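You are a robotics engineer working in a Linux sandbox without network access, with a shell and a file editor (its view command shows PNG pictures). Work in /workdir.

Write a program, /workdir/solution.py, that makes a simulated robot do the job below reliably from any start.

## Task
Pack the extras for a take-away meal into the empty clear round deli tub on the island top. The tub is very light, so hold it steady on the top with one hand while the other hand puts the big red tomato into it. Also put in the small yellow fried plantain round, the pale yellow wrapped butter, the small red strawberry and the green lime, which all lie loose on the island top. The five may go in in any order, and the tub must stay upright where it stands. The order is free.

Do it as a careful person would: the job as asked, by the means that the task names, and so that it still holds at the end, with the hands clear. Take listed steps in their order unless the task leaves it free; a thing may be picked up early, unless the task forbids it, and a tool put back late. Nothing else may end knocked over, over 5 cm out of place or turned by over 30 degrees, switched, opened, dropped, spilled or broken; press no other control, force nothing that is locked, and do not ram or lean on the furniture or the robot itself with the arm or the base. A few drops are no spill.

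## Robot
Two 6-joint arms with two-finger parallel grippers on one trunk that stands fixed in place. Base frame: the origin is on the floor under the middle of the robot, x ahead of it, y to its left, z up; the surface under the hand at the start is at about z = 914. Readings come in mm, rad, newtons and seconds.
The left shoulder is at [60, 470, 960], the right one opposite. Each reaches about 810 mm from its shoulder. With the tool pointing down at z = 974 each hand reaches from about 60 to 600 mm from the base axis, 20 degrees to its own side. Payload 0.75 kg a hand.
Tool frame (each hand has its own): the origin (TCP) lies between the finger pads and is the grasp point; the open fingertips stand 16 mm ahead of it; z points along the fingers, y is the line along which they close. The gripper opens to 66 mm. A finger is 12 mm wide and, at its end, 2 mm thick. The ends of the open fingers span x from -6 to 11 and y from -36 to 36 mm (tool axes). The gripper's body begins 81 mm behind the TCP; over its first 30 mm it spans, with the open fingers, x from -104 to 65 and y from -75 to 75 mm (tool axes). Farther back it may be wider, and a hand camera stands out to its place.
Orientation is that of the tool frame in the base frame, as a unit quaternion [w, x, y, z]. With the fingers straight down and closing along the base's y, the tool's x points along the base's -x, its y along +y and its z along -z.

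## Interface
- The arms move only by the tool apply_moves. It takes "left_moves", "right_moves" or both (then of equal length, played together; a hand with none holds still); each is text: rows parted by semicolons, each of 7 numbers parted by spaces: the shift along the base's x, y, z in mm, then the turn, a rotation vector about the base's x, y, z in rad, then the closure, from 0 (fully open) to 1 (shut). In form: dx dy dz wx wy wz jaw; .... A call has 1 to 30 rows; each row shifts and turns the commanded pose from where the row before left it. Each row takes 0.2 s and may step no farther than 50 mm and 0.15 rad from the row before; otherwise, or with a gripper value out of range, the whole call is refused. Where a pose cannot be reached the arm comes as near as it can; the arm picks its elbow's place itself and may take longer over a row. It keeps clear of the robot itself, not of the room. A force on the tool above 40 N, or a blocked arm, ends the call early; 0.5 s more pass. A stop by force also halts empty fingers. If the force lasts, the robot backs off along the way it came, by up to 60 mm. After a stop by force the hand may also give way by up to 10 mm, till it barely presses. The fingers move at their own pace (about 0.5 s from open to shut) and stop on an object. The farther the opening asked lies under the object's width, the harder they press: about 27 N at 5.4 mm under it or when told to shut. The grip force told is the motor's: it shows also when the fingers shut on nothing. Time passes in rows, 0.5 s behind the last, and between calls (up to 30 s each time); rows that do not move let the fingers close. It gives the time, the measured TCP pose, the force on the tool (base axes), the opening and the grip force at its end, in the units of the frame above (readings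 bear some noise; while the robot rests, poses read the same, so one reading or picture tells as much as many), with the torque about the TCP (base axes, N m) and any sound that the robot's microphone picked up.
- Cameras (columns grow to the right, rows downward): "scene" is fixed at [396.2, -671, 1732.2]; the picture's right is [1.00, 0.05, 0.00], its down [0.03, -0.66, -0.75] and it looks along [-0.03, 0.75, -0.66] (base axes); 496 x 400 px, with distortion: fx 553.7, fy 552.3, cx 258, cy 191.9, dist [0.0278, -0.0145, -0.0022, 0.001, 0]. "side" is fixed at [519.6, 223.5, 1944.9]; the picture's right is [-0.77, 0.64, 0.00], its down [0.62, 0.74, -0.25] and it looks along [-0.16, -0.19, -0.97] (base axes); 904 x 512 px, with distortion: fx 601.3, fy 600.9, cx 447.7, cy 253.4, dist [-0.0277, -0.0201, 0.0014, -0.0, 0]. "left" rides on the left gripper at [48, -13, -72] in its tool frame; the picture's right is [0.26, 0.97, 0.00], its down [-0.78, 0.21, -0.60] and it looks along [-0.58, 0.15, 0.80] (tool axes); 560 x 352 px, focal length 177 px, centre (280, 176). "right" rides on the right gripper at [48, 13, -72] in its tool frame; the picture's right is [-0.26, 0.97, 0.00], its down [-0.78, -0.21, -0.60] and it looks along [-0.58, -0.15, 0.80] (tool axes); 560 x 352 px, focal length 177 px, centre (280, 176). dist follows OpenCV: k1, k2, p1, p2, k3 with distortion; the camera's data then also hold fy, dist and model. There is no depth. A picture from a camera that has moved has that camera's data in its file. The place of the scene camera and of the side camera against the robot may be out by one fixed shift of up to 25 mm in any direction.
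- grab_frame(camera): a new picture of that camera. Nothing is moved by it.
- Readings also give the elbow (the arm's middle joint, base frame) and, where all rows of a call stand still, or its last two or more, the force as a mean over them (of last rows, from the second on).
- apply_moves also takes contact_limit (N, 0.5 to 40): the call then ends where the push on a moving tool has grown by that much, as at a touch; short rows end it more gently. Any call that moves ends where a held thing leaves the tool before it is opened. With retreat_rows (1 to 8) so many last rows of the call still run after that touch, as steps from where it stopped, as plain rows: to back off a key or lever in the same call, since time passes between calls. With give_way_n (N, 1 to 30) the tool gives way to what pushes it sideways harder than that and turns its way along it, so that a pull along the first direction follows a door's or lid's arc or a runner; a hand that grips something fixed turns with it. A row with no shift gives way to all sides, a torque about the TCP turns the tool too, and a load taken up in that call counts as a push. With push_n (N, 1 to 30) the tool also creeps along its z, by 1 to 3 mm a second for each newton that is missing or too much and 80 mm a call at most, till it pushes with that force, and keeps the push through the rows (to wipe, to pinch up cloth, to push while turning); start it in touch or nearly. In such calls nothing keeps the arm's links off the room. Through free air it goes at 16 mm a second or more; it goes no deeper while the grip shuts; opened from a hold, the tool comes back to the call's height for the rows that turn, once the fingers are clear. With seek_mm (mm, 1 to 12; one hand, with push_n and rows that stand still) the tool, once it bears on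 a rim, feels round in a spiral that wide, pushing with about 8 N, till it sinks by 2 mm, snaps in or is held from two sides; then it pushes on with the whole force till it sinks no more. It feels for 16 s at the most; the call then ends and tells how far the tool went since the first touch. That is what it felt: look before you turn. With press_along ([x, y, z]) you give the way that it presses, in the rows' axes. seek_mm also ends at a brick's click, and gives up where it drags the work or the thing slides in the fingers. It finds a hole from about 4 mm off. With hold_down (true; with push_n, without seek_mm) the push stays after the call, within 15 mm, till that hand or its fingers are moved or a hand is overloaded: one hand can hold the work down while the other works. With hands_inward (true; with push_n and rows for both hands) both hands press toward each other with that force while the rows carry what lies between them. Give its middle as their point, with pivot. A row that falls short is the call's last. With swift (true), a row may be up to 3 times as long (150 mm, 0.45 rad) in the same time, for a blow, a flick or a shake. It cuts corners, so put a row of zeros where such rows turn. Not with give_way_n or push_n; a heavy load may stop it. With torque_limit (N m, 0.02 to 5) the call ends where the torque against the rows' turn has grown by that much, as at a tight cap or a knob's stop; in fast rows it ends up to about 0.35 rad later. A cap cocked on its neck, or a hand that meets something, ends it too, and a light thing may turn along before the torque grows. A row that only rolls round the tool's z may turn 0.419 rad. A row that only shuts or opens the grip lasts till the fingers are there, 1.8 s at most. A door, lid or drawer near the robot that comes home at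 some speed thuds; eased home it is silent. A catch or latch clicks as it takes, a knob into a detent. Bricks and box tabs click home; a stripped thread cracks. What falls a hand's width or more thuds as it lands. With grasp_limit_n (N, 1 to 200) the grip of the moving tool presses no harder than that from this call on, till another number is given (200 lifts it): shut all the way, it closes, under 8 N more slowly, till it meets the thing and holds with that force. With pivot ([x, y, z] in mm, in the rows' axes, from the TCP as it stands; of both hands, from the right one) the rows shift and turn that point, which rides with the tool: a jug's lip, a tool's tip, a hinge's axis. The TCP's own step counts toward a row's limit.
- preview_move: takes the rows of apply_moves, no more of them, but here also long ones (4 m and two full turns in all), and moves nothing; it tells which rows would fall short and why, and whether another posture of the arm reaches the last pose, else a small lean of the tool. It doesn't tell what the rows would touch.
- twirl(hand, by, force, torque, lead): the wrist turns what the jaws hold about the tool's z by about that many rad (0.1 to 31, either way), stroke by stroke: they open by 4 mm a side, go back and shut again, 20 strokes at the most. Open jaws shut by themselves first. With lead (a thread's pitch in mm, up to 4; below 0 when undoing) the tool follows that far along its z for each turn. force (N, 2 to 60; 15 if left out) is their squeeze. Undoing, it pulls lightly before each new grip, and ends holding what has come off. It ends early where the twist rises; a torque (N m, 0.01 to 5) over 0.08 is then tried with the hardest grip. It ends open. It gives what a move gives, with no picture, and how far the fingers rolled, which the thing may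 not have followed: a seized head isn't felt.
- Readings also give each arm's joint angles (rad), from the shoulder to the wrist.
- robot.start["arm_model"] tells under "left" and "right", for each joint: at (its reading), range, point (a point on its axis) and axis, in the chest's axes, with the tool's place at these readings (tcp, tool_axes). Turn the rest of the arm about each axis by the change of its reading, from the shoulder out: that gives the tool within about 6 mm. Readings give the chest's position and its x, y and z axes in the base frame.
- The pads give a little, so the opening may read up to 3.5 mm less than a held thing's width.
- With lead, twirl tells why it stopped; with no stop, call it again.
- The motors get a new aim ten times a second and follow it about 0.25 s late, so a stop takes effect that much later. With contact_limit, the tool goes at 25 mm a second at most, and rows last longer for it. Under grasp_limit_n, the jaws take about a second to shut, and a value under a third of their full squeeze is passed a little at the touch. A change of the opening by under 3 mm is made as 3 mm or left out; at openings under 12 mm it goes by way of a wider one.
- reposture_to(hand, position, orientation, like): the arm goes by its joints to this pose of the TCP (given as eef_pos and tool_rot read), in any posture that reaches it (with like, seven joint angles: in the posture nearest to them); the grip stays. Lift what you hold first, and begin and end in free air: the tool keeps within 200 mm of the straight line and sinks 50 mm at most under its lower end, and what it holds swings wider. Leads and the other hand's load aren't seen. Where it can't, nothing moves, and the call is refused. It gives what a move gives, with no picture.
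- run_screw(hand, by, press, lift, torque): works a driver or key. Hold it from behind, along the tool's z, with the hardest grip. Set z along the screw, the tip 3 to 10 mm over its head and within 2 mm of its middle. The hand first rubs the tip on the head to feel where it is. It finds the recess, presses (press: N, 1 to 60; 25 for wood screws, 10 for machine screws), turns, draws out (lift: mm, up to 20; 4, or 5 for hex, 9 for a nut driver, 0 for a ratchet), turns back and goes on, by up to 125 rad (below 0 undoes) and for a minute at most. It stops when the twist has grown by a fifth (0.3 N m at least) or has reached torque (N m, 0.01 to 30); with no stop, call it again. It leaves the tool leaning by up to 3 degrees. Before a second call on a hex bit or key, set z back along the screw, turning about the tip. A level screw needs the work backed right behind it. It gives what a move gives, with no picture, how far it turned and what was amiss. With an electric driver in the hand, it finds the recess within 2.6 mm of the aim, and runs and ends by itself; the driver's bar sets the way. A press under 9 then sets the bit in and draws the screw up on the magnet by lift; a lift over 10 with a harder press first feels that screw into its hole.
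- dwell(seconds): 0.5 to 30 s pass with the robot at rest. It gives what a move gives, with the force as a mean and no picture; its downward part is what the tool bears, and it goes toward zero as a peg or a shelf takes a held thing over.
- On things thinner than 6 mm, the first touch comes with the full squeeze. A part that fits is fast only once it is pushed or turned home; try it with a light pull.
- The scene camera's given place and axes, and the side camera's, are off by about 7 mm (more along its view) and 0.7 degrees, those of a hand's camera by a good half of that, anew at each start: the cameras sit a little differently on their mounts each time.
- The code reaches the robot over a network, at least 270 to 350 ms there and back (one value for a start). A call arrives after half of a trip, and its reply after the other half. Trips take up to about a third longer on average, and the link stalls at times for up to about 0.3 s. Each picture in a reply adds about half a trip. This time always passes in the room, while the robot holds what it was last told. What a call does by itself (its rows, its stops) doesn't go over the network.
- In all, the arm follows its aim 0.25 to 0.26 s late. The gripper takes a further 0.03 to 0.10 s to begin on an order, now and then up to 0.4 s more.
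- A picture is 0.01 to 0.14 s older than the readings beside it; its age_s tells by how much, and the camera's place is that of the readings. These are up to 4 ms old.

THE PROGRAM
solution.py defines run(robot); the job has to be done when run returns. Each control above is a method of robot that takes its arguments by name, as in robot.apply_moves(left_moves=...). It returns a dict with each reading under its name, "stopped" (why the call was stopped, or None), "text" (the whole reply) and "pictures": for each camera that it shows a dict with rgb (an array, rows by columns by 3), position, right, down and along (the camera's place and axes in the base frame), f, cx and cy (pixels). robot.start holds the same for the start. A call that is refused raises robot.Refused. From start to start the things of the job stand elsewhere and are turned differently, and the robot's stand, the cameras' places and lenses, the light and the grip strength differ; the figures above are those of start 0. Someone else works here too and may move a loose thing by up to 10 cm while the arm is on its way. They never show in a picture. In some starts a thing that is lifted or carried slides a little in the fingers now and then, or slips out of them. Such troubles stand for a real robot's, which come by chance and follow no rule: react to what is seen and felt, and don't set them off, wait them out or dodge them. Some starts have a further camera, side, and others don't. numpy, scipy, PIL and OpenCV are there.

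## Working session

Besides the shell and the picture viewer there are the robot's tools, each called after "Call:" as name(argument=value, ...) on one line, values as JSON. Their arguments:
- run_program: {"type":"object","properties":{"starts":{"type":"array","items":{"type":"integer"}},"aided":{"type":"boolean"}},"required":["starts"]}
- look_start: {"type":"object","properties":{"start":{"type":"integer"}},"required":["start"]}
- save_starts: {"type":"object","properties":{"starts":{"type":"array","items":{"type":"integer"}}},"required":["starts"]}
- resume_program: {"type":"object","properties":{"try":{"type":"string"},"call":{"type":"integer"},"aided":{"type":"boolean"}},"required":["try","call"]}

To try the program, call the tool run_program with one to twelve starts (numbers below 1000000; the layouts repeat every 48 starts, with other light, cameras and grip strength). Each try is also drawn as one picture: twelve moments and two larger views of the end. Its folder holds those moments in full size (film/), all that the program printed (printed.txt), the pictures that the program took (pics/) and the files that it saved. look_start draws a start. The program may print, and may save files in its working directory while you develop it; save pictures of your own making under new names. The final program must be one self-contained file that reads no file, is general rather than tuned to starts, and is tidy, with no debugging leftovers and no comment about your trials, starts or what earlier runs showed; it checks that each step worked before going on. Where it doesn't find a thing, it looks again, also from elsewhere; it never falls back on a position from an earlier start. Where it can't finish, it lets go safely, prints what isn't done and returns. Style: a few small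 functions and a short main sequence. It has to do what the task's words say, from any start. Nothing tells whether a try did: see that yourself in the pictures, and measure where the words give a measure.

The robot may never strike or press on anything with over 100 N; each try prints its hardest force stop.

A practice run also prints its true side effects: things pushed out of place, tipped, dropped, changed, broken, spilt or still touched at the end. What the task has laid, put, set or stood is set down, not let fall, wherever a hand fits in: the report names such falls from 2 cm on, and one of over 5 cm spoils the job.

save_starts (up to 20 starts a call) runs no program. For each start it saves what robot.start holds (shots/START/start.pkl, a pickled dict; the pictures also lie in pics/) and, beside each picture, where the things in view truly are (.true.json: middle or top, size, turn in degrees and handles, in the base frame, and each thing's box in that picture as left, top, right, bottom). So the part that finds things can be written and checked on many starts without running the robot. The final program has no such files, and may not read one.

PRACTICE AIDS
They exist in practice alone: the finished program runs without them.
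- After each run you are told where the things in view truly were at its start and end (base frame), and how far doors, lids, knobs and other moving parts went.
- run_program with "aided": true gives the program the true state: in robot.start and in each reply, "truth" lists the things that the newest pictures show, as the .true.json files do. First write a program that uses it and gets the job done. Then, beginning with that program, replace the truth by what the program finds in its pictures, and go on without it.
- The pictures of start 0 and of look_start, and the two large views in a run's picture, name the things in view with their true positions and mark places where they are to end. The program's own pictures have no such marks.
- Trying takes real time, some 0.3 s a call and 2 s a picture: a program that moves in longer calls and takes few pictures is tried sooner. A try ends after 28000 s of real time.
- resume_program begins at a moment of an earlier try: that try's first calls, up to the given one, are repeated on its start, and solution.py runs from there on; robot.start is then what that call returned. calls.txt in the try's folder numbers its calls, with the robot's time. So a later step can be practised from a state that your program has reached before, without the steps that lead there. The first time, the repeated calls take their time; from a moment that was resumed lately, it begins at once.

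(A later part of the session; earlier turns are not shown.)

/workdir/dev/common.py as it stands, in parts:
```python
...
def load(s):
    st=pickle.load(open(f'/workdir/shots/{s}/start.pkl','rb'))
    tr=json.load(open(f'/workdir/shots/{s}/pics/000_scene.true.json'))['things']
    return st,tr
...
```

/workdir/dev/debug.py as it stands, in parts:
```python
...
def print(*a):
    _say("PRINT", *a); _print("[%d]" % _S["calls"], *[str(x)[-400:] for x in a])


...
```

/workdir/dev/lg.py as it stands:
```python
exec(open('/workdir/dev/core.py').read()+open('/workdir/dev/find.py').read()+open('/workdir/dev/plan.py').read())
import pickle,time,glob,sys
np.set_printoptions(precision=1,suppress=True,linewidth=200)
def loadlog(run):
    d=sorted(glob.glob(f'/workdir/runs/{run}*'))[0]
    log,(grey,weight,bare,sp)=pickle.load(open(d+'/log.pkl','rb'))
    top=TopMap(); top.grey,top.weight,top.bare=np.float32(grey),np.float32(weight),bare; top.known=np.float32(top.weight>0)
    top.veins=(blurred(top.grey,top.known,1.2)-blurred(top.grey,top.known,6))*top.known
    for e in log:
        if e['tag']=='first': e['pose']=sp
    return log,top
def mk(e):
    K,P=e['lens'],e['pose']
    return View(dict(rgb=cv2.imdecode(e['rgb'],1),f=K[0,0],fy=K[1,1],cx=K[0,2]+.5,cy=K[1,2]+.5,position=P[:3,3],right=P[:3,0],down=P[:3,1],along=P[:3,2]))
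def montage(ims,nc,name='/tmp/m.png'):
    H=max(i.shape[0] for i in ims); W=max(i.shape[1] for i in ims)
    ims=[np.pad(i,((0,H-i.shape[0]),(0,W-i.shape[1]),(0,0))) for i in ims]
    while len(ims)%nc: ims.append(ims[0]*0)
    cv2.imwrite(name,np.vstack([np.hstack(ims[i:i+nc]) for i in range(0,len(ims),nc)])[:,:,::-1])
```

Call:
run_program(starts=[452,548,469,454,468,482,484,488,477,480,527,491], aided=true)

```text
start 452: the program ran to its end; ended at 410 s after 221 calls; force stops 0; side effects: none; picture: runs/042_start452/film.png
truly, at the start (base frame, mm): empty deli tub middle [584.0, 32.0, 953.0], turned -118.0 degrees; tomato middle [387.0, 107.0, 938.0], turned 15.0 degrees; fried plantain round middle [526.0, -81.0, 928.0], turned -164.0 degrees; wrapped butter middle [426.0, -318.0, 945.0], turned 128.0 degrees; hulled strawberry middle [701.0, -197.0, 927.0], turned -132.0 degrees; lime middle [479.0, -208.0, 933.0], turned -21.0 degrees
truly, at the end (base frame, mm): empty deli tub middle [580.0, 27.0, 953.0], turned -113.0 degrees; tomato middle [592.0, 32.0, 942.0], turned -70.0 degrees; fried plantain round middle [600.0, 49.0, 982.0], turned -147.0 degrees; wrapped butter middle [578.0, 1.0, 996.0], turned 94.0 degrees; hulled strawberry middle [570.0, 1.0, 929.0], turned 129.0 degrees; lime middle [555.0, 38.0, 974.0], turned -106.0 degrees; lid middle [648.0, -575.0, 1032.0], turned 180.0 degrees; yogurt tub middle [648.0, -575.0, 974.0], turned 180.0 degrees
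truly, parts that move: kitchen scale tare button slides from 0 (shut) to 2 (open) mm: -0 at the start, -0 to -0 on the way, -0 at the end; lunch box drawer slides from 0 (shut) to 298 (open) mm: 0 at the start, 0 to 0 on the way, 0 at the end; probe thermometer on button slides from 0 (shut) to 3 (open) mm: -0 at the start, -0 to -0 on the way, -0 at the end; linen top drawer slides from 0 (shut) to 298 (open) mm: -0 at the start, -0 to -0 on the way, -0 at the end

start 548: the program ran to its end; ended at 410 s after 232 calls; force stops 0; side effects: none; picture: runs/042_start548/film.png
truly, at the start (base frame, mm): empty deli tub middle [584.0, 32.0, 953.0], turned -118.0 degrees; tomato middle [387.0, 107.0, 938.0], turned 15.0 degrees; fried plantain round middle [526.0, -81.0, 928.0], turned -164.0 degrees; wrapped butter middle [426.0, -318.0, 945.0], turned 128.0 degrees; hulled strawberry middle [701.0, -197.0, 927.0], turned -132.0 degrees; lime middle [479.0, -208.0, 933.0], turned -21.0 degrees
truly, at the end (base frame, mm): empty deli tub middle [587.0, 21.0, 953.0], turned -119.0 degrees; tomato middle [588.0, 34.0, 942.0], turned -73.0 degrees; fried plantain round middle [590.0, 48.0, 989.0], turned 54.0 degrees; wrapped butter middle [598.0, 6.0, 988.0], turned 92.0 degrees; hulled strawberry middle [587.0, -5.0, 930.0], turned 144.0 degrees; lime middle [559.0, 26.0, 983.0], turned 133.0 degrees; lid middle [648.0, -575.0, 1032.0], turned 180.0 degrees; yogurt tub middle [648.0, -575.0, 974.0], turned 180.0 degrees; lid middle [733.0, -493.0, 1113.0], turned -170.0 degrees
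truly, parts that move: lunch box drawer slides from 0 (shut) to 298 (open) mm: 0 at the start, 0 to 0 on the way, 0 at the end; kitchen scale tare button slides from 0 (shut) to 2 (open) mm: -0 at the start, -0 to -0 on the way, -0 at the end; probe thermometer on button slides from 0 (shut) to 3 (open) mm: -0 at the start, -0 to -0 on the way, -0 at the end; linen top drawer slides from 0 (shut) to 298 (open) mm: -0 at the start, -0 to -0 on the way, -0 at the end

start 469: the program ran to its end; ended at 420 s after 234 calls; force stops 0; side effects: none; picture: runs/042_start469/film.png
truly, at the start (base frame, mm): empty deli tub middle [486.0, 67.0, 953.0], turned -170.0 degrees; tomato middle [518.0, 251.0, 938.0], turned 96.0 degrees; fried plantain round middle [322.0, 135.0, 928.0], turned 22.0 degrees; wrapped butter middle [329.0, -83.0, 945.0], turned -127.0 degrees; hulled strawberry middle [520.0, -90.0, 927.0], turned -51.0 degrees; lime middle [490.0, -239.0, 933.0], turned -34.0 degrees; kitchen scale tare button middle [644.0, 405.0, 933.0], slid to -0.0 (shut 0.0, open 2.0)
truly, at the end (base frame, mm): empty deli tub middle [480.0, 61.0, 953.0], turned -179.0 degrees; tomato middle [485.0, 76.0, 942.0], turned 11.0 degrees; fried plantain round middle [497.0, 86.0, 984.0], turned -28.0 degrees; wrapped butter middle [457.0, 56.0, 999.0], turned 14.0 degrees; hulled strawberry middle [493.0, 37.0, 931.0], turned 72.0 degrees; lime middle [501.0, 46.0, 979.0], turned -81.0 degrees; lid middle [598.0, -525.0, 1032.0], turned 180.0 degrees; yogurt tub middle [598.0, -525.0, 974.0], turned 180.0 degrees; lid middle [683.0, -443.0, 1113.0], turned -170.0 degrees; kitchen scale tare button middle [644.0, 405.0, 933.0], slid to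 -0.0 (shut 0.0, open 2.0); oil bottle middle [683.0, -443.0, 1016.0], turned -170.0 degrees; empty blue sachet middle [510.0, -715.0, 925.0], turned -150.0 degrees; vacuum flask lid middle [684.0, -608.0, 1071.0], turned 155.0 degrees
truly, parts that move: kitchen scale tare button slides from 0 (shut) to 2 (open) mm: -0 at the start, -0 to -0 on the way, -0 at the end; lunch box drawer slides from 0 (shut) to 298 (open) mm: 0 at the start, 0 to 0 on the way, 0 at the end; probe thermometer on button slides from 0 (shut) to 3 (open) mm: -0 at the start, -0 to -0 on the way, -0 at the end; cutlery top drawer slides from 0 (shut) to 298 (open) mm: 0 at the start, 0 to 0 on the way, 0 at the end

start 454: the program ran to its end; ended at 384 s after 219 calls; force stops 0; side effects: none; picture: runs/042_start454/film.png
truly, at the start (base frame, mm): empty deli tub middle [423.0, 148.0, 953.0], turned -8.0 degrees; tomato middle [353.0, 374.0, 938.0], turned 50.0 degrees; fried plantain round middle [309.0, 190.0, 928.0], turned -56.0 degrees; wrapped butter middle [293.0, -10.0, 945.0], turned -38.0 degrees; hulled strawberry middle [543.0, -128.0, 927.0], turned -129.0 degrees; lime middle [440.0, -245.0, 933.0], turned -65.0 degrees; lid middle [548.0, -425.0, 1032.0], turned 180.0 degrees; yogurt tub middle [548.0, -425.0, 974.0], turned 180.0 degrees; empty blue sachet middle [460.0, -615.0, 925.0], turned -150.0 degrees; vacuum flask lid middle [634.0, -508.0, 1071.0], turned 155.0 degrees; folded salmon slice middle [467.0, -721.0, 981.0], turned 85.0 degrees; lid middle [633.0, -343.0, 1113.0], turned -170.0 degrees; vacuum flask middle [635.0, -505.0, 989.0], turned 155.0 degrees; folded salmon slice middle [391.0, -791.0, 981.0], turned 164.0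 degrees; oil bottle middle [633.0, -343.0, 1016.0], turned -170.0 degrees; folded salmon slice middle [515.0, -740.0, 980.0], turned 45.0 degrees
truly, at the end (base frame, mm): empty deli tub middle [429.0, 140.0, 953.0], turned -16.0 degrees; tomato middle [431.0, 157.0, 943.0], turned 93.0 degrees; fried plantain round middle [453.0, 158.0, 978.0], turned -14.0 degrees; wrapped butter middle [429.0, 113.0, 996.0], turned 85.0 degrees; hulled strawberry middle [406.0, 122.0, 933.0], turned -92.0 degrees; lime middle [403.0, 146.0, 974.0], turned -2.0 degrees; lid middle [548.0, -425.0, 1032.0], turned 180.0 degrees; yogurt tub middle [548.0, -425.0, 974.0], turned 180.0 degrees; empty blue sachet middle [460.0, -615.0, 925.0], turned -150.0 degrees; lid middle [633.0, -343.0, 1113.0], turned -170.0 degrees; vacuum flask lid middle [634.0, -508.0, 1071.0], turned 155.0 degrees; oil bottle middle [633.0, -343.0, 1016.0], turned -170.0 degrees; kitchen scale tare button middle [594.0, 505.0, 933.0], slid to -0.0 (shut 0.0, open 2.0); folded salmon slice middle [467.0, -721.0, 981.0], turned 85.0 degrees; folded salmon slice middle [411.0, -748.0, 979.0], turned 163.0 degrees; vacuum flask middle [635.0, -505.0, 989.0], turned 155.0 degrees
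truly, parts that move: lunch box drawer slides from 0 (shut) to 298 (open) mm: 0 at the start, 0 to 0 on the way, 0 at the end; kitchen scale tare button slides from 0 (shut) to 2 (open) mm: -0 at the start, -0 to -0 on the way, -0 at the end; probe thermometer on button slides from 0 (shut) to 3 (open) mm: -0 at the start, -0 to -0 on the way, -0 at the end; cutlery top drawer slides from 0 (shut) to 298 (open) mm: 0 at the start, 0 to 0 on the way, 0 at the end

start 468: the program ran to its end; ended at 460 s after 239 calls; force stops 0; side effects: none; picture: runs/042_start468/film.png
truly, at the start (base frame, mm): empty deli tub middle [539.0, 98.0, 953.0], turned 161.0 degrees; tomato middle [422.0, 235.0, 938.0], turned 85.0 degrees; fried plantain round middle [345.0, 21.0, 928.0], turned -151.0 degrees; wrapped butter middle [424.0, -139.0, 945.0], turned 10.0 degrees; hulled strawberry middle [651.0, -232.0, 927.0], turned -106.0 degrees; lime middle [396.0, -349.0, 933.0], turned 46.0 degrees; kitchen scale tare button middle [644.0, 405.0, 933.0], slid to -0.0 (shut 0.0, open 2.0)
truly, at the end (base frame, mm): empty deli tub middle [544.0, 94.0, 953.0], turned 156.0 degrees; tomato middle [543.0, 110.0, 944.0], turned 21.0 degrees; fried plantain round middle [546.0, 123.0, 983.0], turned 109.0 degrees; wrapped butter middle [555.0, 73.0, 983.0], turned -134.0 degrees; hulled strawberry middle [568.0, 80.0, 931.0], turned -119.0 degrees; lime middle [517.0, 94.0, 986.0], turned 134.0 degrees; lid middle [598.0, -525.0, 1032.0], turned 180.0 degrees; yogurt tub middle [598.0, -525.0, 974.0], turned 180.0 degrees; lid middle [683.0, -443.0, 1113.0], turned -170.0 degrees; kitchen scale tare button middle [644.0, 405.0, 933.0], slid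 to -0.0 (shut 0.0, open 2.0); oil bottle middle [683.0, -443.0, 1016.0], turned -170.0 degrees; empty blue sachet middle [510.0, -715.0, 925.0], turned -150.0 degrees; vacuum flask lid middle [684.0, -608.0, 1071.0], turned 155.0 degrees
truly, parts that move: kitchen scale tare button slides from 0 (shut) to 2 (open) mm: -0 at the start, -0 to -0 on the way, -0 at the end; lunch box drawer slides from 0 (shut) to 298 (open) mm: 0 at the start, 0 to 0 on the way, 0 at the end; probe thermometer on button slides from 0 (shut) to 3 (open) mm: -0 at the start, -0 to -0 on the way, -0 at the end; cutlery top drawer slides from 0 (shut) to 298 (open) mm: 0 at the start, 0 to 0 on the way, 0 at the end; linen top drawer slides from 0 (shut) to 298 (open) mm: -0 at the start, -0 to -0 on the way, -0 at the end; kitchen timer start button slides from 0 (shut) to 3 (open) mm: -0 at the start, -0 to -0 on the way, -0 at the end

start 482: the program ran to its end; ended at 477 s after 253 calls; force stops 0; side effects: none; picture: runs/042_start482/film.png
truly, at the start (base frame, mm): empty deli tub middle [444.0, 72.0, 953.0], turned 37.0 degrees; tomato middle [374.0, 337.0, 938.0], turned -173.0 degrees; fried plantain round middle [292.0, 125.0, 928.0], turned 158.0 degrees; wrapped butter middle [343.0, -70.0, 945.0], turned -46.0 degrees; hulled strawberry middle [544.0, -149.0, 927.0], turned 125.0 degrees; lime middle [465.0, -211.0, 933.0], turned 51.0 degrees; lid middle [633.0, -343.0, 1113.0], turned -170.0 degrees; lunch box drawer middle [423.0, 85.0, 768.0], slid to 0.0 (shut 0.0, open 298.0); lid middle [548.0, -425.0, 1032.0], turned 180.0 degrees
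truly, at the end (base frame, mm): empty deli tub middle [444.0, 69.0, 953.0], turned 34.0 degrees; tomato middle [452.0, 78.0, 942.0], turned -83.0 degrees; fried plantain round middle [454.0, 102.0, 1001.0], turned -9.0 degrees; wrapped butter middle [420.0, 73.0, 984.0], turned -165.0 degrees; hulled strawberry middle [455.0, 42.0, 932.0], turned 130.0 degrees; lime middle [472.0, 70.0, 990.0], turned 70.0 degrees; lid middle [548.0, -425.0, 1032.0], turned 180.0 degrees; yogurt tub middle [548.0, -425.0, 974.0], turned 180.0 degrees; empty blue sachet middle [460.0, -615.0, 925.0], turned -150.0 degrees; lid middle [633.0, -343.0, 1113.0], turned -170.0 degrees; vacuum flask lid middle [633.0, -508.0, 1071.0], turned 155.0 degrees; kitchen scale tare button middle [594.0, 505.0, 933.0], slid to -0.0 (shut 0.0, open 2.0); oil bottle middle [633.0, -343.0, 1016.0], turned -170.0 degrees; folded salmon slice middle [467.0, -721.0, 981.0], turned 85.0 degrees; folded salmon slice middle [411.0, -748.0, 979.0], turned 163.0 degrees; vacuum flask middle [635.0, -505.0, 989.0], turned 155.0 degrees
truly, parts that move: lunch box drawer slides from 0 (shut) to 298 (open) mm: 0 at the start, 0 to 0 on the way, 0 at the end; kitchen scale tare button slides from 0 (shut) to 2 (open) mm: -0 at the start, -0 to -0 on the way, -0 at the end; probe thermometer on button slides from 0 (shut) to 3 (open) mm: -0 at the start, -0 to -0 on the way, -0 at the end; cutlery top drawer slides from 0 (shut) to 298 (open) mm: 0 at the start, 0 to 0 on the way, 0 at the end

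start 484: the program ran to its end; ended at 410 s after 237 calls; force stops 0; side effects: none; picture: runs/042_start484/film.png
truly, at the start (base frame, mm): empty deli tub middle [454.0, 56.0, 953.0], turned -161.0 degrees; tomato middle [309.0, 83.0, 938.0], turned 108.0 degrees; fried plantain round middle [339.0, -72.0, 928.0], turned 15.0 degrees; wrapped butter middle [297.0, -230.0, 945.0], turned 57.0 degrees; hulled strawberry middle [474.0, -418.0, 927.0], turned 144.0 degrees; lime middle [418.0, -252.0, 933.0], turned -125.0 degrees; kitchen timer dial middle [580.0, 618.0, 954.0], turned to 0.0 degrees (shut 0.0, open 270.0); kitchen timer middle [590.0, 610.0, 929.0], turned -90.0 degrees; kitchen scale tare button middle [594.0, 255.0, 933.0], slid to -0.0 (shut 0.0, open 2.0); lunch box drawer middle [423.0, -165.0, 768.0], slid to 0.0 (shut 0.0, open 298.0)
truly, at the end (base frame, mm): empty deli tub middle [457.0, 46.0, 953.0], turned -169.0 degrees; tomato middle [461.0, 59.0, 942.0], turned 160.0 degrees; fried plantain round middle [455.0, 77.0, 985.0], turned 176.0 degrees; wrapped butter middle [438.0, 35.0, 975.0], turned -97.0 degrees; hulled strawberry middle [461.0, 15.0, 933.0], turned 158.0 degrees; lime middle [486.0, 54.0, 996.0], turned -85.0 degrees; lid middle [548.0, -675.0, 1032.0], turned 180.0 degrees; lid middle [633.0, -593.0, 1113.0], turned -170.0 degrees; yogurt tub middle [548.0, -675.0, 974.0], turned 180.0 degrees; kitchen scale tare button middle [594.0, 255.0, 933.0], slid to -0.0 (shut 0.0, open 2.0); oil bottle middle [633.0, -593.0, 1016.0], turned -170.0 degrees; kitchen timer middle [590.0, 610.0, 929.0], turned -90.0 degrees; probe thermometer on button middle [682.0, -447.0, 936.0], slid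 to -0.0 (shut 0.0, open 3.0)
truly, parts that move: kitchen timer dial turns from 0 (shut) to 270 (open) degrees: 0 at the start, 0 to 0 on the way, 0 at the end; kitchen scale tare button slides from 0 (shut) to 2 (open) mm: -0 at the start, -0 to -0 on the way, -0 at the end; lunch box drawer slides from 0 (shut) to 298 (open) mm: 0 at the start, 0 to 0 on the way, 0 at the end; linen top drawer slides from 0 (shut) to 298 (open) mm: -0 at the start, -0 to -0 on the way, -0 at the end; probe thermometer on button slides from 0 (shut) to 3 (open) mm: -0 at the start, -0 to -0 on the way, -0 at the end; kitchen timer start button slides from 0 (shut) to 3 (open) mm: -0 at the start, -0 to -0 on the way, -0 at the end

start 488: the program ran to its end; ended at 417 s after 232 calls; force stops 0; side effects: none; picture: runs/042_start488/film.png
truly, at the start (base frame, mm): empty deli tub middle [518.0, 38.0, 953.0], turned 122.0 degrees; tomato middle [425.0, 186.0, 938.0], turned 141.0 degrees; fried plantain round middle [399.0, -55.0, 928.0], turned -70.0 degrees; wrapped butter middle [474.0, -172.0, 945.0], turned 54.0 degrees; hulled strawberry middle [640.0, -236.0, 927.0], turned -99.0 degrees; lime middle [392.0, -313.0, 933.0], turned -39.0 degrees; kitchen timer dial middle [630.0, 668.0, 954.0], turned to 0.0 degrees (shut 0.0, open 270.0)
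truly, at the end (base frame, mm): empty deli tub middle [523.0, 41.0, 953.0], turned 130.0 degrees; tomato middle [529.0, 58.0, 943.0], turned 54.0 degrees; fried plantain round middle [515.0, 66.0, 983.0], turned 162.0 degrees; wrapped butter middle [509.0, 21.0, 976.0], turned 151.0 degrees; hulled strawberry middle [543.0, 19.0, 931.0], turned -75.0 degrees; lime middle [553.0, 42.0, 983.0], turned -83.0 degrees; lid middle [598.0, -625.0, 1032.0], turned 180.0 degrees; yogurt tub middle [598.0, -625.0, 974.0], turned 180.0 degrees; lid middle [683.0, -543.0, 1113.0], turned -170.0 degrees; kitchen scale tare button middle [644.0, 305.0, 933.0], slid to -0.0 (shut 0.0, open 2.0); oil bottle middle [683.0, -543.0, 1016.0], turned -170.0 degrees
truly, parts that move: kitchen timer dial turns from 0 (shut) to 270 (open) degrees: 0 at the start, 0 to 0 on the way, 0 at the end; kitchen scale tare button slides from 0 (shut) to 2 (open) mm: -0 at the start, -0 to -0 on the way, -0 at the end; lunch box drawer slides from 0 (shut) to 298 (open) mm: 0 at the start, 0 to 0 on the way, 0 at the end; kitchen timer start button slides from 0 (shut) to 3 (open) mm: -0 at the start, -0 to -0 on the way, -0 at the end; probe thermometer on button slides from 0 (shut) to 3 (open) mm: -0 at the start, -0 to -0 on the way, -0 at the end

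start 477: the program ran to its end; ended at 435 s after 234 calls; force stops 0; side effects: none; picture: runs/042_start477/film.png
truly, at the start (base frame, mm): empty deli tub middle [509.0, 108.0, 953.0], turned 140.0 degrees; tomato middle [360.0, 247.0, 938.0], turned 178.0 degrees; fried plantain round middle [408.0, -33.0, 928.0], turned -170.0 degrees; wrapped butter middle [491.0, -23.0, 945.0], turned 169.0 degrees; hulled strawberry middle [427.0, -111.0, 927.0], turned -66.0 degrees; lime middle [362.0, -308.0, 933.0], turned 53.0 degrees; lid middle [598.0, -525.0, 1032.0], turned 180.0 degrees; yogurt tub middle [598.0, -525.0, 974.0], turned 180.0 degrees; lid middle [683.0, -443.0, 1113.0], turned -170.0 degrees; empty blue sachet middle [510.0, -715.0, 925.0], turned -150.0 degrees; oil bottle middle [683.0, -443.0, 1016.0], turned -170.0 degrees; vacuum flask lid middle [684.0, -608.0, 1071.0], turned 155.0 degrees; vacuum flask middle [685.0, -605.0, 989.0], turned 155.0 degrees
truly, at the end (base frame, mm): empty deli tub middle [508.0, 104.0, 953.0], turned 136.0 degrees; tomato middle [496.0, 111.0, 942.0], turned 88.0 degrees; fried plantain round middle [485.0, 123.0, 982.0], turned 110.0 degrees; wrapped butter middle [528.0, 112.0, 993.0], turned -97.0 degrees; hulled strawberry middle [530.0, 84.0, 933.0], turned -6.0 degrees; lime middle [490.0, 84.0, 982.0], turned 42.0 degrees; lid middle [598.0, -525.0, 1032.0], turned 180.0 degrees; yogurt tub middle [598.0, -525.0, 974.0], turned 180.0 degrees; lid middle [683.0, -443.0, 1113.0], turned -170.0 degrees; kitchen scale tare button middle [644.0, 405.0, 933.0], slid to -0.0 (shut 0.0, open 2.0); oil bottle middle [683.0, -443.0, 1016.0], turned -170.0 degrees; empty blue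 sachet middle [510.0, -715.0, 925.0], turned -150.0 degrees; vacuum flask lid middle [684.0, -608.0, 1071.0], turned 155.0 degrees
truly, parts that move: lunch box drawer slides from 0 (shut) to 298 (open) mm: 0 at the start, 0 to 0 on the way, 0 at the end; kitchen scale tare button slides from 0 (shut) to 2 (open) mm: -0 at the start, -0 to -0 on the way, -0 at the end; probe thermometer on button slides from 0 (shut) to 3 (open) mm: -0 at the start, -0 to -0 on the way, -0 at the end; linen top drawer slides from 0 (shut) to 298 (open) mm: -0 at the start, -0 to -0 on the way, -0 at the end

start 480: the program ran to its end; ended at 443 s after 247 calls; force stops 0; side effects: none; picture: runs/042_start480/film.png
truly, at the start (base frame, mm): empty deli tub middle [529.0, 170.0, 953.0], turned 136.0 degrees; tomato middle [384.0, 342.0, 938.0], turned 67.0 degrees; fried plantain round middle [392.0, 190.0, 928.0], turned -23.0 degrees; wrapped butter middle [456.0, 34.0, 945.0], turned 88.0 degrees; hulled strawberry middle [407.0, -147.0, 927.0], turned -29.0 degrees; lime middle [509.0, -140.0, 933.0], turned -121.0 degrees; lid middle [598.0, -475.0, 1032.0], turned 180.0 degrees; yogurt tub middle [598.0, -475.0, 974.0], turned 180.0 degrees; empty blue sachet middle [510.0, -665.0, 925.0], turned -150.0 degrees; lid middle [683.0, -393.0, 1113.0], turned -170.0 degrees; vacuum flask lid middle [684.0, -558.0, 1071.0], turned 155.0 degrees; folded salmon slice middle [461.0, -798.0, 979.0], turned 163.0 degrees; folded salmon slice middle [517.0, -771.0, 981.0], turned 85.0 degrees; oil bottle middle [683.0, -393.0, 1016.0], turned -170.0 degrees; folded salmon slice middle [472.0, -802.0, 956.0], turned 127.0 degrees; vacuum flask middle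 [685.0, -555.0, 989.0], turned 155.0 degrees
truly, at the end (base frame, mm): empty deli tub middle [535.0, 165.0, 953.0], turned 138.0 degrees; tomato middle [526.0, 155.0, 942.0], turned 123.0 degrees; fried plantain round middle [506.0, 155.0, 994.0], turned -95.0 degrees; wrapped butter middle [534.0, 187.0, 995.0], turned -8.0 degrees; hulled strawberry middle [563.0, 171.0, 932.0], turned 33.0 degrees; lime middle [542.0, 142.0, 984.0], turned 152.0 degrees; lid middle [598.0, -475.0, 1032.0], turned 180.0 degrees; yogurt tub middle [598.0, -475.0, 974.0], turned 180.0 degrees; empty blue sachet middle [510.0, -665.0, 925.0], turned -150.0 degrees; lid middle [683.0, -393.0, 1113.0], turned -170.0 degrees; kitchen scale tare button middle [644.0, 455.0, 933.0], slid to -0.0 (shut 0.0, open 2.0); oil bottle middle [683.0, -393.0, 1016.0], turned -170.0 degrees; vacuum flask lid middle [684.0, -558.0, 1071.0], turned 155.0 degrees; cutlery top drawer middle [472.0, -545.0, 751.0], slid to 0.0 (shut 0.0, open 298.0); folded salmon slice middle [461.0, -798.0, 979.0], turned 163.0 degrees; vacuum flask middle [685.0, -555.0, 989.0], turned 155.0 degrees
truly, parts that move: lunch box drawer slides from 0 (shut) to 298 (open) mm: 0 at the start, 0 to 0 on the way, 0 at the end; kitchen scale tare button slides from 0 (shut) to 2 (open) mm: -0 at the start, -0 to -0 on the way, -0 at the end; probe thermometer on button slides from 0 (shut) to 3 (open) mm: -0 at the start, -0 to -0 on the way, -0 at the end; cutlery top drawer slides from 0 (shut) to 298 (open) mm: 0 at the start, 0 to 0 on the way, 0 at the end; linen top drawer slides from 0 (shut) to 298 (open) mm: -0 at the start, -0 to -0 on the way, -0 at the end; kitchen timer start button slides from 0 (shut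) to 3 (open) mm: -0 at the start, -0 to -0 on the way, -0 at the end

start 527: the program ran to its end; ended at 465 s after 256 calls; force stops 0; side effects: none; picture: runs/042_start527/film.png
truly, at the start (base frame, mm): empty deli tub middle [462.0, 39.0, 953.0], turned 79.0 degrees; tomato middle [404.0, 199.0, 938.0], turned -87.0 degrees; fried plantain round middle [278.0, 30.0, 928.0], turned 28.0 degrees; wrapped butter middle [426.0, -125.0, 945.0], turned 74.0 degrees; hulled strawberry middle [496.0, -87.0, 927.0], turned -168.0 degrees; lime middle [442.0, -291.0, 933.0], turned -127.0 degrees; lunch box drawer middle [423.0, 35.0, 768.0], slid to 0.0 (shut 0.0, open 298.0)
truly, at the end (base frame, mm): empty deli tub middle [464.0, 37.0, 953.0], turned 78.0 degrees; tomato middle [459.0, 49.0, 943.0], turned -4.0 degrees; fried plantain round middle [455.0, 63.0, 978.0], turned 120.0 degrees; wrapped butter middle [483.0, 18.0, 998.0], turned 147.0 degrees; hulled strawberry middle [467.0, 10.0, 931.0], turned -71.0 degrees; lime middle [437.0, 23.0, 977.0], turned -93.0 degrees; lid middle [548.0, -475.0, 1032.0], turned 180.0 degrees; yogurt tub middle [548.0, -475.0, 974.0], turned 180.0 degrees; lid middle [633.0, -393.0, 1113.0], turned -170.0 degrees; empty blue sachet middle [460.0, -665.0, 925.0], turned -150.0 degrees; kitchen scale tare button middle [594.0, 455.0, 933.0], slid to -0.0 (shut 0.0, open 2.0); oil bottle middle [633.0, -393.0, 1016.0], turned -170.0 degrees; vacuum flask lid middle [633.0, -558.0, 1071.0], turned 155.0 degrees; vacuum flask middle [635.0, -555.0, 989.0], turned 155.0 degrees; folded salmon slice middle [467.0, -771.0, 981.0], turned 85.0 degrees; cutlery top drawer middle [422.0, -545.0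, 751.0], slid to 0.0 (shut 0.0, open 298.0)
truly, parts that move: lunch box drawer slides from 0 (shut) to 298 (open) mm: 0 at the start, 0 to 0 on the way, 0 at the end; kitchen scale tare button slides from 0 (shut) to 2 (open) mm: -0 at the start, -0 to -0 on the way, -0 at the end; probe thermometer on button slides from 0 (shut) to 3 (open) mm: -0 at the start, -0 to -0 on the way, -0 at the end; cutlery top drawer slides from 0 (shut) to 298 (open) mm: 0 at the start, 0 to 0 on the way, 0 at the end
[128] Setback: the butter slipped from the fingers

start 491: the program ran to its end; ended at 376 s after 206 calls; force stops 0; side effects: none; picture: runs/042_start491/film.png
truly, at the start (base frame, mm): empty deli tub middle [494.0, -28.0, 953.0], turned 7.0 degrees; tomato middle [448.0, 167.0, 938.0], turned -176.0 degrees; fried plantain round middle [324.0, 81.0, 928.0], turned -147.0 degrees; wrapped butter middle [279.0, -122.0, 945.0], turned 20.0 degrees; hulled strawberry middle [524.0, -223.0, 927.0], turned 53.0 degrees; lime middle [337.0, -275.0, 933.0], turned 1.0 degrees; kitchen scale tare button middle [594.0, 405.0, 933.0], slid to -0.0 (shut 0.0, open 2.0); lid middle [633.0, -443.0, 1113.0], turned -170.0 degrees; lid middle [548.0, -525.0, 1032.0], turned 180.0 degrees
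truly, at the end (base frame, mm): empty deli tub middle [491.0, -18.0, 953.0], turned 9.0 degrees; tomato middle [503.0, -29.0, 949.0], turned 10.0 degrees; fried plantain round middle [497.0, -47.0, 982.0], turned -174.0 degrees; wrapped butter middle [467.0, -13.0, 980.0], turned 81.0 degrees; hulled strawberry middle [510.0, 3.0, 931.0], turned 98.0 degrees; lime middle [518.0, -10.0, 989.0], turned -5.0 degrees; lid middle [548.0, -525.0, 1032.0], turned 180.0 degrees; yogurt tub middle [548.0, -525.0, 974.0], turned 180.0 degrees; lid middle [633.0, -443.0, 1113.0], turned -170.0 degrees; oil bottle middle [633.0, -443.0, 1016.0], turned -170.0 degrees; kitchen scale tare button middle [594.0, 405.0, 933.0], slid to -0.0 (shut 0.0, open 2.0); vacuum flask lid middle [634.0, -608.0, 1071.0], turned 155.0 degrees; empty blue sachet middle [460.0, -715.0, 925.0], turned -150.0 degrees; vacuum flask middle [635.0, -605.0, 989.0], turned 155.0 degrees; cutlery top drawer middle [422.0, -595.0, 751.0], slid to 0.0 (shut 0.0, open 298.0); probe thermometer on button middle [673.0, -297.0, 936.0], slid to -0.0 (shut 0.0, open 3.0)
truly, parts that move: kitchen scale tare button slides from 0 (shut) to 2 (open) mm: -0 at the start, -0 to -0 on the way, -0 at the end; lunch box drawer slides from 0 (shut) to 298 (open) mm: 0 at the start, 0 to 0 on the way, 0 at the end; probe thermometer on button slides from 0 (shut) to 3 (open) mm: -0 at the start, -0 to -0 on the way, -0 at the end; kitchen timer start button slides from 0 (shut) to 3 (open) mm: -0 at the start, -0 to -0 on the way, -0 at the end; cutlery top drawer slides from 0 (shut) to 298 (open) mm: 0 at the start, 0 to 0 on the way, 0 at the end
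```

```bash
cd /workdir; md5sum solution.py dev/final_039.py; diff dev/final.py dev/final_039.py; ls runs | grep -c '^042'; cd dev; python3 e7.py 042 2>&1 | tail -16; python3 e20.py 042 2>&1 | tail -18; grep -h "PRINT\|STOPPED" ../runs/042*/log.txt
```

```text
9401847d45f32d5a042c239939ab3ad5  solution.py
2cdc852157c71c39fedac4e20026e339  dev/final_039.py
490c490
<         self.oblong = half[1] > 1.2 * half[0]      # then it takes the least room on end, leaning its flank on the wall
---
>         self.oblong = half[1] > 1.2 * half[0]      # then it takes the least room on end, its thin side to the wall
753,755c753,754
<             outward, lean = values[:, 3:5] / (out[:, None] + 1e-6), lies[:, :2, 1] * np.sign(lies[:, 2:3, 1])
<             facing = np.abs((lies[:, :2, 0] * outward).sum(1))
<             cost += 45 * np.linalg.norm(lean - 0.35 * outward, axis=1) + 50 * (1 - facing)
---
>             facing = np.abs((lies[:, :2, 0] * values[:, 3:5]).sum(1)) / (out + 1e-6)
>             cost += 30 * np.linalg.norm(lies[:, :2, 1], axis=1) + 50 * (1 - facing)
12
lime [-0.2, -0.1, -0.1, 0.0, 0.0, 0.0, 0.1, 0.1, 0.2, 0.2, 0.3, 0.4]
plantain [-0.2, -0.1, -0.1, -0.1, 0.0, 0.0, 0.0, 0.0, 0.0, 0.1, 0.1, 0.2]
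042_482 | s r29 b -68 z18 | t r12 b  48 z28 | b r24 b 171 z70 t 89 | l r28 b   2 z76 | p r34 b  73 z87 t 42
042_469 | s r27 b -62 z17 | t r16 b  72 z28 | b r24 b-168 z85 t 88 | l r26 b -36 z65 | p r30 b  56 z70 t104
042_527 | s r27 b -84 z17 | t r13 b 113 z29 | b r27 b -45 z84 t 92 | l r30 b-153 z63 | p r28 b 109 z64 t 21
042_484 | s r31 b -83 z19 | t r14 b  73 z28 | b r22 b-150 z61 t 95 | l r30 b  15 z82 | p r31 b  94 z71 t111
042_454 | s r29 b-142 z19 | t r17 b  83 z29 | b r27 b -90 z82 t 95 | l r27 b 167 z60 | p r30 b  37 z64 t 24
042_452 | s r28 b-111 z15 | t r13 b  23 z28 | b r26 b -94 z82 t 94 | l r27 b 156 z60 | p r30 b  48 z68 t 19
042_480 | s r29 b  12 z18 | t r13 b-132 z28 | b r22 b  93 z81 t 49 | l r24 b -73 z70 | p r31 b-161 z80 t 54
042_477 | s r30 b -42 z19 | t r14 b 150 z28 | b r22 b  22 z79 t 55 | l r27 b-132 z68 | p r30 b 140 z68 t 97
042_548 | s r26 b -90 z16 | t r13 b  86 z28 | b r19 b -54 z74 t 74 | l r28 b 170 z69 | p r27 b  84 z75 t 96
042_491 | s r28 b  48 z17 | t r16 b -43 z35 | b r25 b 168 z66 t123 | l r28 b  17 z75 | p r30 b -78 z68 t 30
042_468 | s r28 b -30 z17 | t r16 b  94 z30 | b r24 b -62 z69 t 86 | l r27 b 180 z72 | p r29 b  86 z69 t 20
042_488 | s r30 b -48 z17 | t r18 b  71 z29 | b r24 b-125 z62 t120 | l r30 b   2 z69 | p r26 b 108 z69 t 86
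12 mean [17. 29. 75. 69. 71.] sd [1. 2. 8. 6. 6.]
max [69. 72. 75. 75. 79. 81. 82. 82. 82. 84. 85. 87.]
out side truetilt face r z lean > r z tilt | max layout
[[  9.   6.  98.  15.  27. 103.  60.  20.  80.  49.  79.  45.]
 [ 15.  19. 110.  18.  28.  87.  67.  22.  67.  92.  72.  36.]
 [ 18.   0.  91.  25.  27.  90.  52.  25.  81.  98.  82.  22.]
 [ 19.  -1.  92.  20.  28.  94.  56.  19.  80.  90.  85.  37.]
 [ 19.  11. 104.  24.  27.  93.  61.  17.  73.  77.  75.  20.]
 [ 19.  -0.  93.  23.  28.  88.  58.  26.  84.  90.  82.  20.]
 [ 19.   1.  93.  20.  28.  99.  55.  21.  70.  92.  87.   2.]
 [ 19.   1.  96.  23.  27.  87.  53.  26.  84.  99.  84.  47.]
 [ 20.   0.  91.  23.  27.  90.  51.  21.  61. 101.  82.   4.]
 [ 20.   1.  84.  21.  28. 100.  71.  18.  80.  44.  81.   0.]
 [ 21.  -1.  87.  21.  27.  90.  48.  25.  65. 119.  75.  11.]
 [ 21.   1.  92.  24.  28.  92.  58.  25.  62. 123.  69.   8.]]
[[ 0.22 -0.33 -0.15  0.46 -0.07 -0.65 -0.52  1.    0.06  0.65 -0.07  0.13]
 [ 0.05 -0.52 -0.36 -0.07 -0.2   0.22 -0.25 -0.07  0.55 -0.26  1.    0.05]]
[128 228s] STOPPED stopped in row 3 (right hand): the held thing left the tool; the commanded pose is now the measured one ([428.1, -130.9, 966.6], [-6.6, -2.5, -0.8])
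[128 228s] PRINT Setback: the butter slipped from the fingers
```

```bash
cd /workdir/dev; nproc; cat lg.py; echo ---; sed -n 1,27p mj7.py; sed -n 75,100p mj7.py; echo ---; sed -n 1,60p mj.py
```

```text
2
exec(open('/workdir/dev/core.py').read()+open('/workdir/dev/find.py').read()+open('/workdir/dev/plan.py').read())
import pickle,time,glob,sys
np.set_printoptions(precision=1,suppress=True,linewidth=200)
def loadlog(run):
    d=sorted(glob.glob(f'/workdir/runs/{run}*'))[0]
    log,(grey,weight,bare,sp)=pickle.load(open(d+'/log.pkl','rb'))
    top=TopMap(); top.grey,top.weight,top.bare=np.float32(grey),np.float32(weight),bare; top.known=np.float32(top.weight>0)
    top.veins=(blurred(top.grey,top.known,1.2)-blurred(top.grey,top.known,6))*top.known
    for e in log:
        if e['tag']=='first': e['pose']=sp
    return log,top
def mk(e):
    K,P=e['lens'],e['pose']
    return View(dict(rgb=cv2.imdecode(e['rgb'],1),f=K[0,0],fy=K[1,1],cx=K[0,2]+.5,cy=K[1,2]+.5,position=P[:3,3],right=P[:3,0],down=P[:3,1],along=P[:3,2]))
def montage(ims,nc,name='/tmp/m.png'):
    H=max(i.shape[0] for i in ims); W=max(i.shape[1] for i in ims)
    ims=[np.pad(i,((0,H-i.shape[0]),(0,W-i.shape[1]),(0,0))) for i in ims]
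    while len(ims)%nc: ims.append(ims[0]*0)
    cv2.imwrite(name,np.vstack([np.hstack(ims[i:i+nc]) for i in range(0,len(ims),nc)])[:,:,::-1])
---
# the real planner in my offline model
import sys,os,pickle,copy
MJ={}; exec(open('mj.py').read().split("if __name__")[0],MJ); World=MJ['World']
exec(open('p1.py').read().split("if __name__")[0]); exec(open('job.py').read())
cv2.setNumThreads(1); np.set_printoptions(precision=0,suppress=True,linewidth=220)
KEY=dict(tomato='T',strawberry='S',butter='B',plantain='P',lime='L')
OFF=lambda f:pose([0,0,3*f.oblong],turn(UP*np.pi/2*f.oblong))
def body(f,frame,tub): F=frame@OFF(f); return F[:3,3]-[*tub,TOP],F[:3,:3]
def cached(name,make):
    p='/tmp/mjc/'+name+'.pkl'; os.makedirs('/tmp/mjc',exist_ok=True)
    if not os.path.exists(p): r=make(); pickle.dump(r,open(p+str(os.getpid()),'wb')); os.rename(p+str(os.getpid()),p)
    return pickle.load(open(p,'rb'))
def grips(s):
    '''for each food and arm: the grip it would have, and whether it reaches it itself'''
    arms,foods,tub=setup(s); out={}
    for i,f in enumerate(foods):
        H=relief(tub,foods[i+1:]); plans=[plan_grasp(a,f,H) for a in arms]; first=f.frame
        for j,a in enumerate(arms):
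            reach=plans[j][1]<min(p[1] for p in plans)+8; g=plans[j][0]; f.frame=first
            if np.linalg.norm(tub-a.shoulder[:2])>790: continue
            if not reach:
                o=arms[1-j]; o.load,o.grip=f,np.linalg.inv(plans[1-j][0])@first
                f.frame=plan_handover(o,a,H,np.pad(np.ones((450,700),np.uint8),((100,150),(300,300))))@o.grip; o.load=None; g=plan_grasp(a,f,H)[0]
            out[KEY[f.name],j]=np.linalg.inv(g)@f.frame,reach
    return out
def layout(s):
    def make():
        for k in ORDER: one(w,k,lay,rng)
        e=MJ['ends'](w); o.append([e[3:,0].max(),np.linalg.norm(w.tub-t),e[3,0],e[4,0],*e0[2]])
    z,t,l,p,zb,rb=np.array(o).T
    print('%-46s'%spec,len(z),np.percentile(z,[25,50,75,90]),'>78 %2.0f >84 %2.0f >90 %2.0f out %2.0f'%tuple(100*(z>t).mean() for t in(78,84,90,120)),'tub %.1f L %.0f P %.0f B z%.0f r%.1f'%(t.mean(),np.median(l),np.median(p),zb.mean(),rb.mean()),flush=True)
if __name__=='__main__':
    for spec in sys.argv[2:]: test(spec,eval(sys.argv[1]))
---
# my own offline model of tub and foods (mm outside, m inside)
import os; os.environ['OMP_NUM_THREADS']=os.environ['OPENBLAS_NUM_THREADS']='1'
import numpy as np, mujoco, sys, time
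from scipy.spatial.transform import Rotation as Rt
from scipy.spatial import ConvexHull
PK={}; exec(open('/workdir/dev/pk.py').read().split("def relax")[0],PK)
SH={k:v[ConvexHull(v).vertices] for k,v in PK['SH'].items()}; SH['B']=SH['B']-[0,0,6]
for k,size in dict(B=(74.5,49.5,62),T=(59.5,57.5,50.5),L=(44,50,43)).items():
    lo,hi=SH[k].min(0),SH[k].max(0); SH[k]=(SH[k]-(lo+hi)/2)*size/(hi-lo)
MASS=dict(T=90,B=50,L=45,P=25,S=10); KEYS='STBLP'
D=np.float32(PK['fib'](600)); UPD=D[:,2]>0.04; SIDE=np.abs(D[:,2])<=0.04
rot=lambda *v:Rt.from_rotvec(v).as_matrix()
def build(mu,mut=None):
    mut=mut or mu; N=24; lean=np.arctan2(11,73); w=''
    for i in range(N):
        a=2*np.pi*i/N; R=rot(0,0,a)@rot(0,lean,0); q=np.roll(Rt.from_matrix(R).as_quat(),1); c=rot(0,0,a)@[48.,0,41]/1000
        w+='<geom type="box" size="0.0015 0.0072 0.0372" pos="%f %f %f" quat="%f %f %f %f" mass="0.0005" friction="%f .005 .0001"/>'%(*c,*q,mut)
    x='<mujoco><option timestep="0.002" cone="elliptic" impratio="3" integrator="implicitfast"/><default><geom condim="4" friction="%f .003 .0001" solref="0.006 1"/></default><asset>'%mu
    x+=''.join('<mesh name="%s" vertex="%s"/>'%(k,' '.join('%.5f'%t for t in SH[k].ravel()/1000)) for k in KEYS)
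    x+='</asset><worldbody><geom type="plane" size="2 2 1" condim="6" friction="0.6 .003 .0005" priority="1"/>'
    x+=''.join('<body name="%s" pos="%f 0.5 0.04"><freejoint/><inertial pos="0 0 0" mass="%f" diaginertia="%g %g %g"/><geom type="mesh" mesh="%s" friction="%f .003 .0001"/></body>'%(k,.2*i,MASS[k]/1000,*[MASS[k]/1000*.4*(np.abs(SH[k]).max(0).mean()/1000)**2]*3,k,mu) for i,k in enumerate(KEYS))
    x+='<body name="tub"><joint type="slide" axis="1 0 0" frictionloss="1.5" damping="2"/><joint type="slide" axis="0 1 0" frictionloss="1.5" damping="2"/><geom type="cylinder" size="0.044 0.002" pos="0 0 0.003" mass="0.02" friction="%f .005 .0001"/>%s</body>'%(mut,w)
    x+='<body name="tip" pos="0 0 0.3" gravcomp="1">'+''.join('<joint type="slide" name="j%d" axis="%d %d %d" damping="15"/>'%(i,*np.eye(3)[i]) for i in range(3))+'<joint type="hinge" axis="0 0 1" damping="5" armature="1"/>'
    x+=''.join('<geom type="box" size="0.005 0.0012 0.012" pos="0 %f 0.012" mass="0.1" friction="1 .003 .0001"/>'%y for y in(-.007,.007))+'</body></worldbody><actuator>'
    x+=''.join('<position joint="j%d" kp="600"/>'%i for i in range(3))+'</actuator></mujoco>'
    m=mujoco.MjModel.from_xml_string(x); m.dof_damping[:30]=np.concatenate([[0,0,0]+[MASS[k]*4e-7]*3 for k in KEYS]); return m
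class World:
    def __init__(s,m): s.m,s.d,s.names=m,mujoco.MjData(m),[]
    def copy(s):
        o=World(s.m); o.d.qpos[:]=s.d.qpos; o.names=list(s.names); return o
    @property
    def tub(s): return np.r_[s.d.qpos[35:37]*1000,0]
    def get(s,k):
        q=s.d.qpos[7*KEYS.index(k):][:7]; return q[:3]*1000-s.tub,Rt.from_quat(np.roll(q[3:],-1)).as_matrix()
    def put(s,k,c,R):
        i=KEYS.index(k); s.d.qpos[7*i:7*i+7]=np.r_[(c+s.tub)/1000,np.roll(Rt.from_matrix(R).as_quat(),1)]; s.d.qvel[6*i:6*i+6]=0
        if k not in s.names: s.names.append(k)
    def run(s,t=0.7): mujoco.mj_step(s.m,s.d,int(t/0.002))
    def tops(s,without=None):
        return [(np.float32(SH[k]@R.T)@D.T).max(0)+D@c for k in s.names if k!=without for c,R in [s.get(k)]]
    def rest(s,k,R,xy,tops):
        P=SH[k]@R.T; lo=(np.float32(P)@D.T).min(0); xy=np.atleast_2d(xy); W=P[None,:,:2]+xy[:,None]
        z=(np.interp(np.hypot(W[...,0],W[...,1]),[41,52,60],[5,78,78])-P[:,2]).max(1); lo=lo+xy@D[:,:2].T
        for hi in tops:
            o=hi-lo; z=np.where(o[:,SIDE].min(1)>0,np.maximum(z,(o[:,UPD]/D[UPD,2]).min(1)),z)
        return z
    def carry(s,k,c,R,z,press=4.):
        """lower the food on a spring to height z, or till it presses with so many N"""
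        i=KEYS.index(k); s.put(k,c,R); aim=(c+s.tub)/1000; q=s.d.qpos[7*i:7*i+7]; v=s.d.qvel[6*i:6*i+6]; keep=q[3:].copy(); m=MASS[k]/1000
        for _ in range(400):
            if aim[2]<=z/1000 or (q[2]-aim[2])*600>press: break
            aim[2]-=0.00015; s.d.xfrc_applied[i+1,:3]=600*(aim-q[:3])-2*np.sqrt(600*m)*.4*v[:3]+[0,0,9.81*m]; q[3:]=keep; v[3:]=0; mujoco.mj_step(s.m,s.d)
        s.d.xfrc_applied[:]=0; v[:]=0
    def press(s,k,F=5.,floor=66,noise=np.zeros(2)):
        """a fingertip that sticks to the food's top presses down"""
        i=KEYS.index(k); c,R=s.get(k); p=np.r_[noise,0]; P=SH[k]@R.T; eq=ConvexHull(P).equations; e=eq[eq[:,2]>.02]
        p[2]=(-(e[:,:2]@noise+e[:,3])/e[:,2]).min(); own=R.T@p/1000; q=s.d.qpos[7*i:7*i+7]; at=q[:3]+p/1000; lever=np.zeros(3); f=np.zeros(3)
        for n in range(300):
            mujoco.mju_rotVecQuat(lever,own,q[3:]); f[:2]=np.clip(300*(at-q[:3]-lever)[:2]-1.*s.d.qvel[6*i:6*i+2],-.5*F,.5*F); f[2]=-F*min(n/120,1)-3*min(s.d.qvel[6*i+2],0)
            if q[2]*1000<floor: break
```

```bash
cd /workdir/dev; cat > q2.py <<'EOF'
import numpy as np, matplotlib
H=np.load('hull_butter.npy'); print(H.shape,H.min(0),H.max(0))
for ax in range(3):
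    print('axis',ax)
    for a in np.arange(-40,40,8):
        m=(H[:,ax]>=a)&(H[:,ax]<a+8)
        if m.sum(): print(a,m.sum(),H[m].min(0).round(),H[m].max(0).round())
EOF
sed -i 's/, matplotlib//' q2.py; python3 q2.py
```

```text
(116608, 3) [-36. -25. -31.] [37. 23. 30.]
axis 0
-40 523 [-36.  -8. -21.] [-33.   8.   2.]
-32 7553 [-32. -19. -31.] [-25.  19.  16.]
-24 14700 [-24. -22. -31.] [-17.  21.  26.]
-16 18238 [-16. -25. -31.] [-9. 23. 30.]
-8 18856 [ -8. -25. -31.] [-1. 23. 29.]
0 17061 [  0. -24. -31.] [ 7. 23. 27.]
8 15511 [  8. -23. -31.] [15. 22. 25.]
16 13108 [ 16. -21. -31.] [23. 21. 22.]
24 9221 [ 24. -18. -31.] [31. 19. 13.]
32 1837 [ 32. -15. -30.] [37. 13.  5.]
axis 1
-32 76 [-11. -25. -23.] [ -1. -25. -10.]
-24 9422 [-27. -24. -31.] [ 28. -17.  18.]
-16 22919 [-32. -16. -31.] [36. -9. 27.]
-8 26779 [-36.  -8. -31.] [37. -1. 27.]
0 25263 [-36.   0. -31.] [36.  7. 30.]
8 22013 [-33.   8. -31.] [33. 15. 26.]
16 10136 [-27.  16. -31.] [30. 23. 22.]
axis 2
-32 15439 [-32. -24. -31.] [ 34.  21. -25.]
-24 20735 [-34. -25. -24.] [ 37.  23. -17.]
-16 21679 [-36. -25. -16.] [37. 23. -9.]
-8 20441 [-35. -24.  -8.] [36. 23. -1.]
0 17580 [-34. -23.   0.] [33. 21.  7.]
8 12491 [-30. -20.   8.] [31. 20. 15.]
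16 7080 [-25. -17.  16.] [20. 19. 23.]
24 1163 [-19. -14.  24.] [13. 14. 30.]
```

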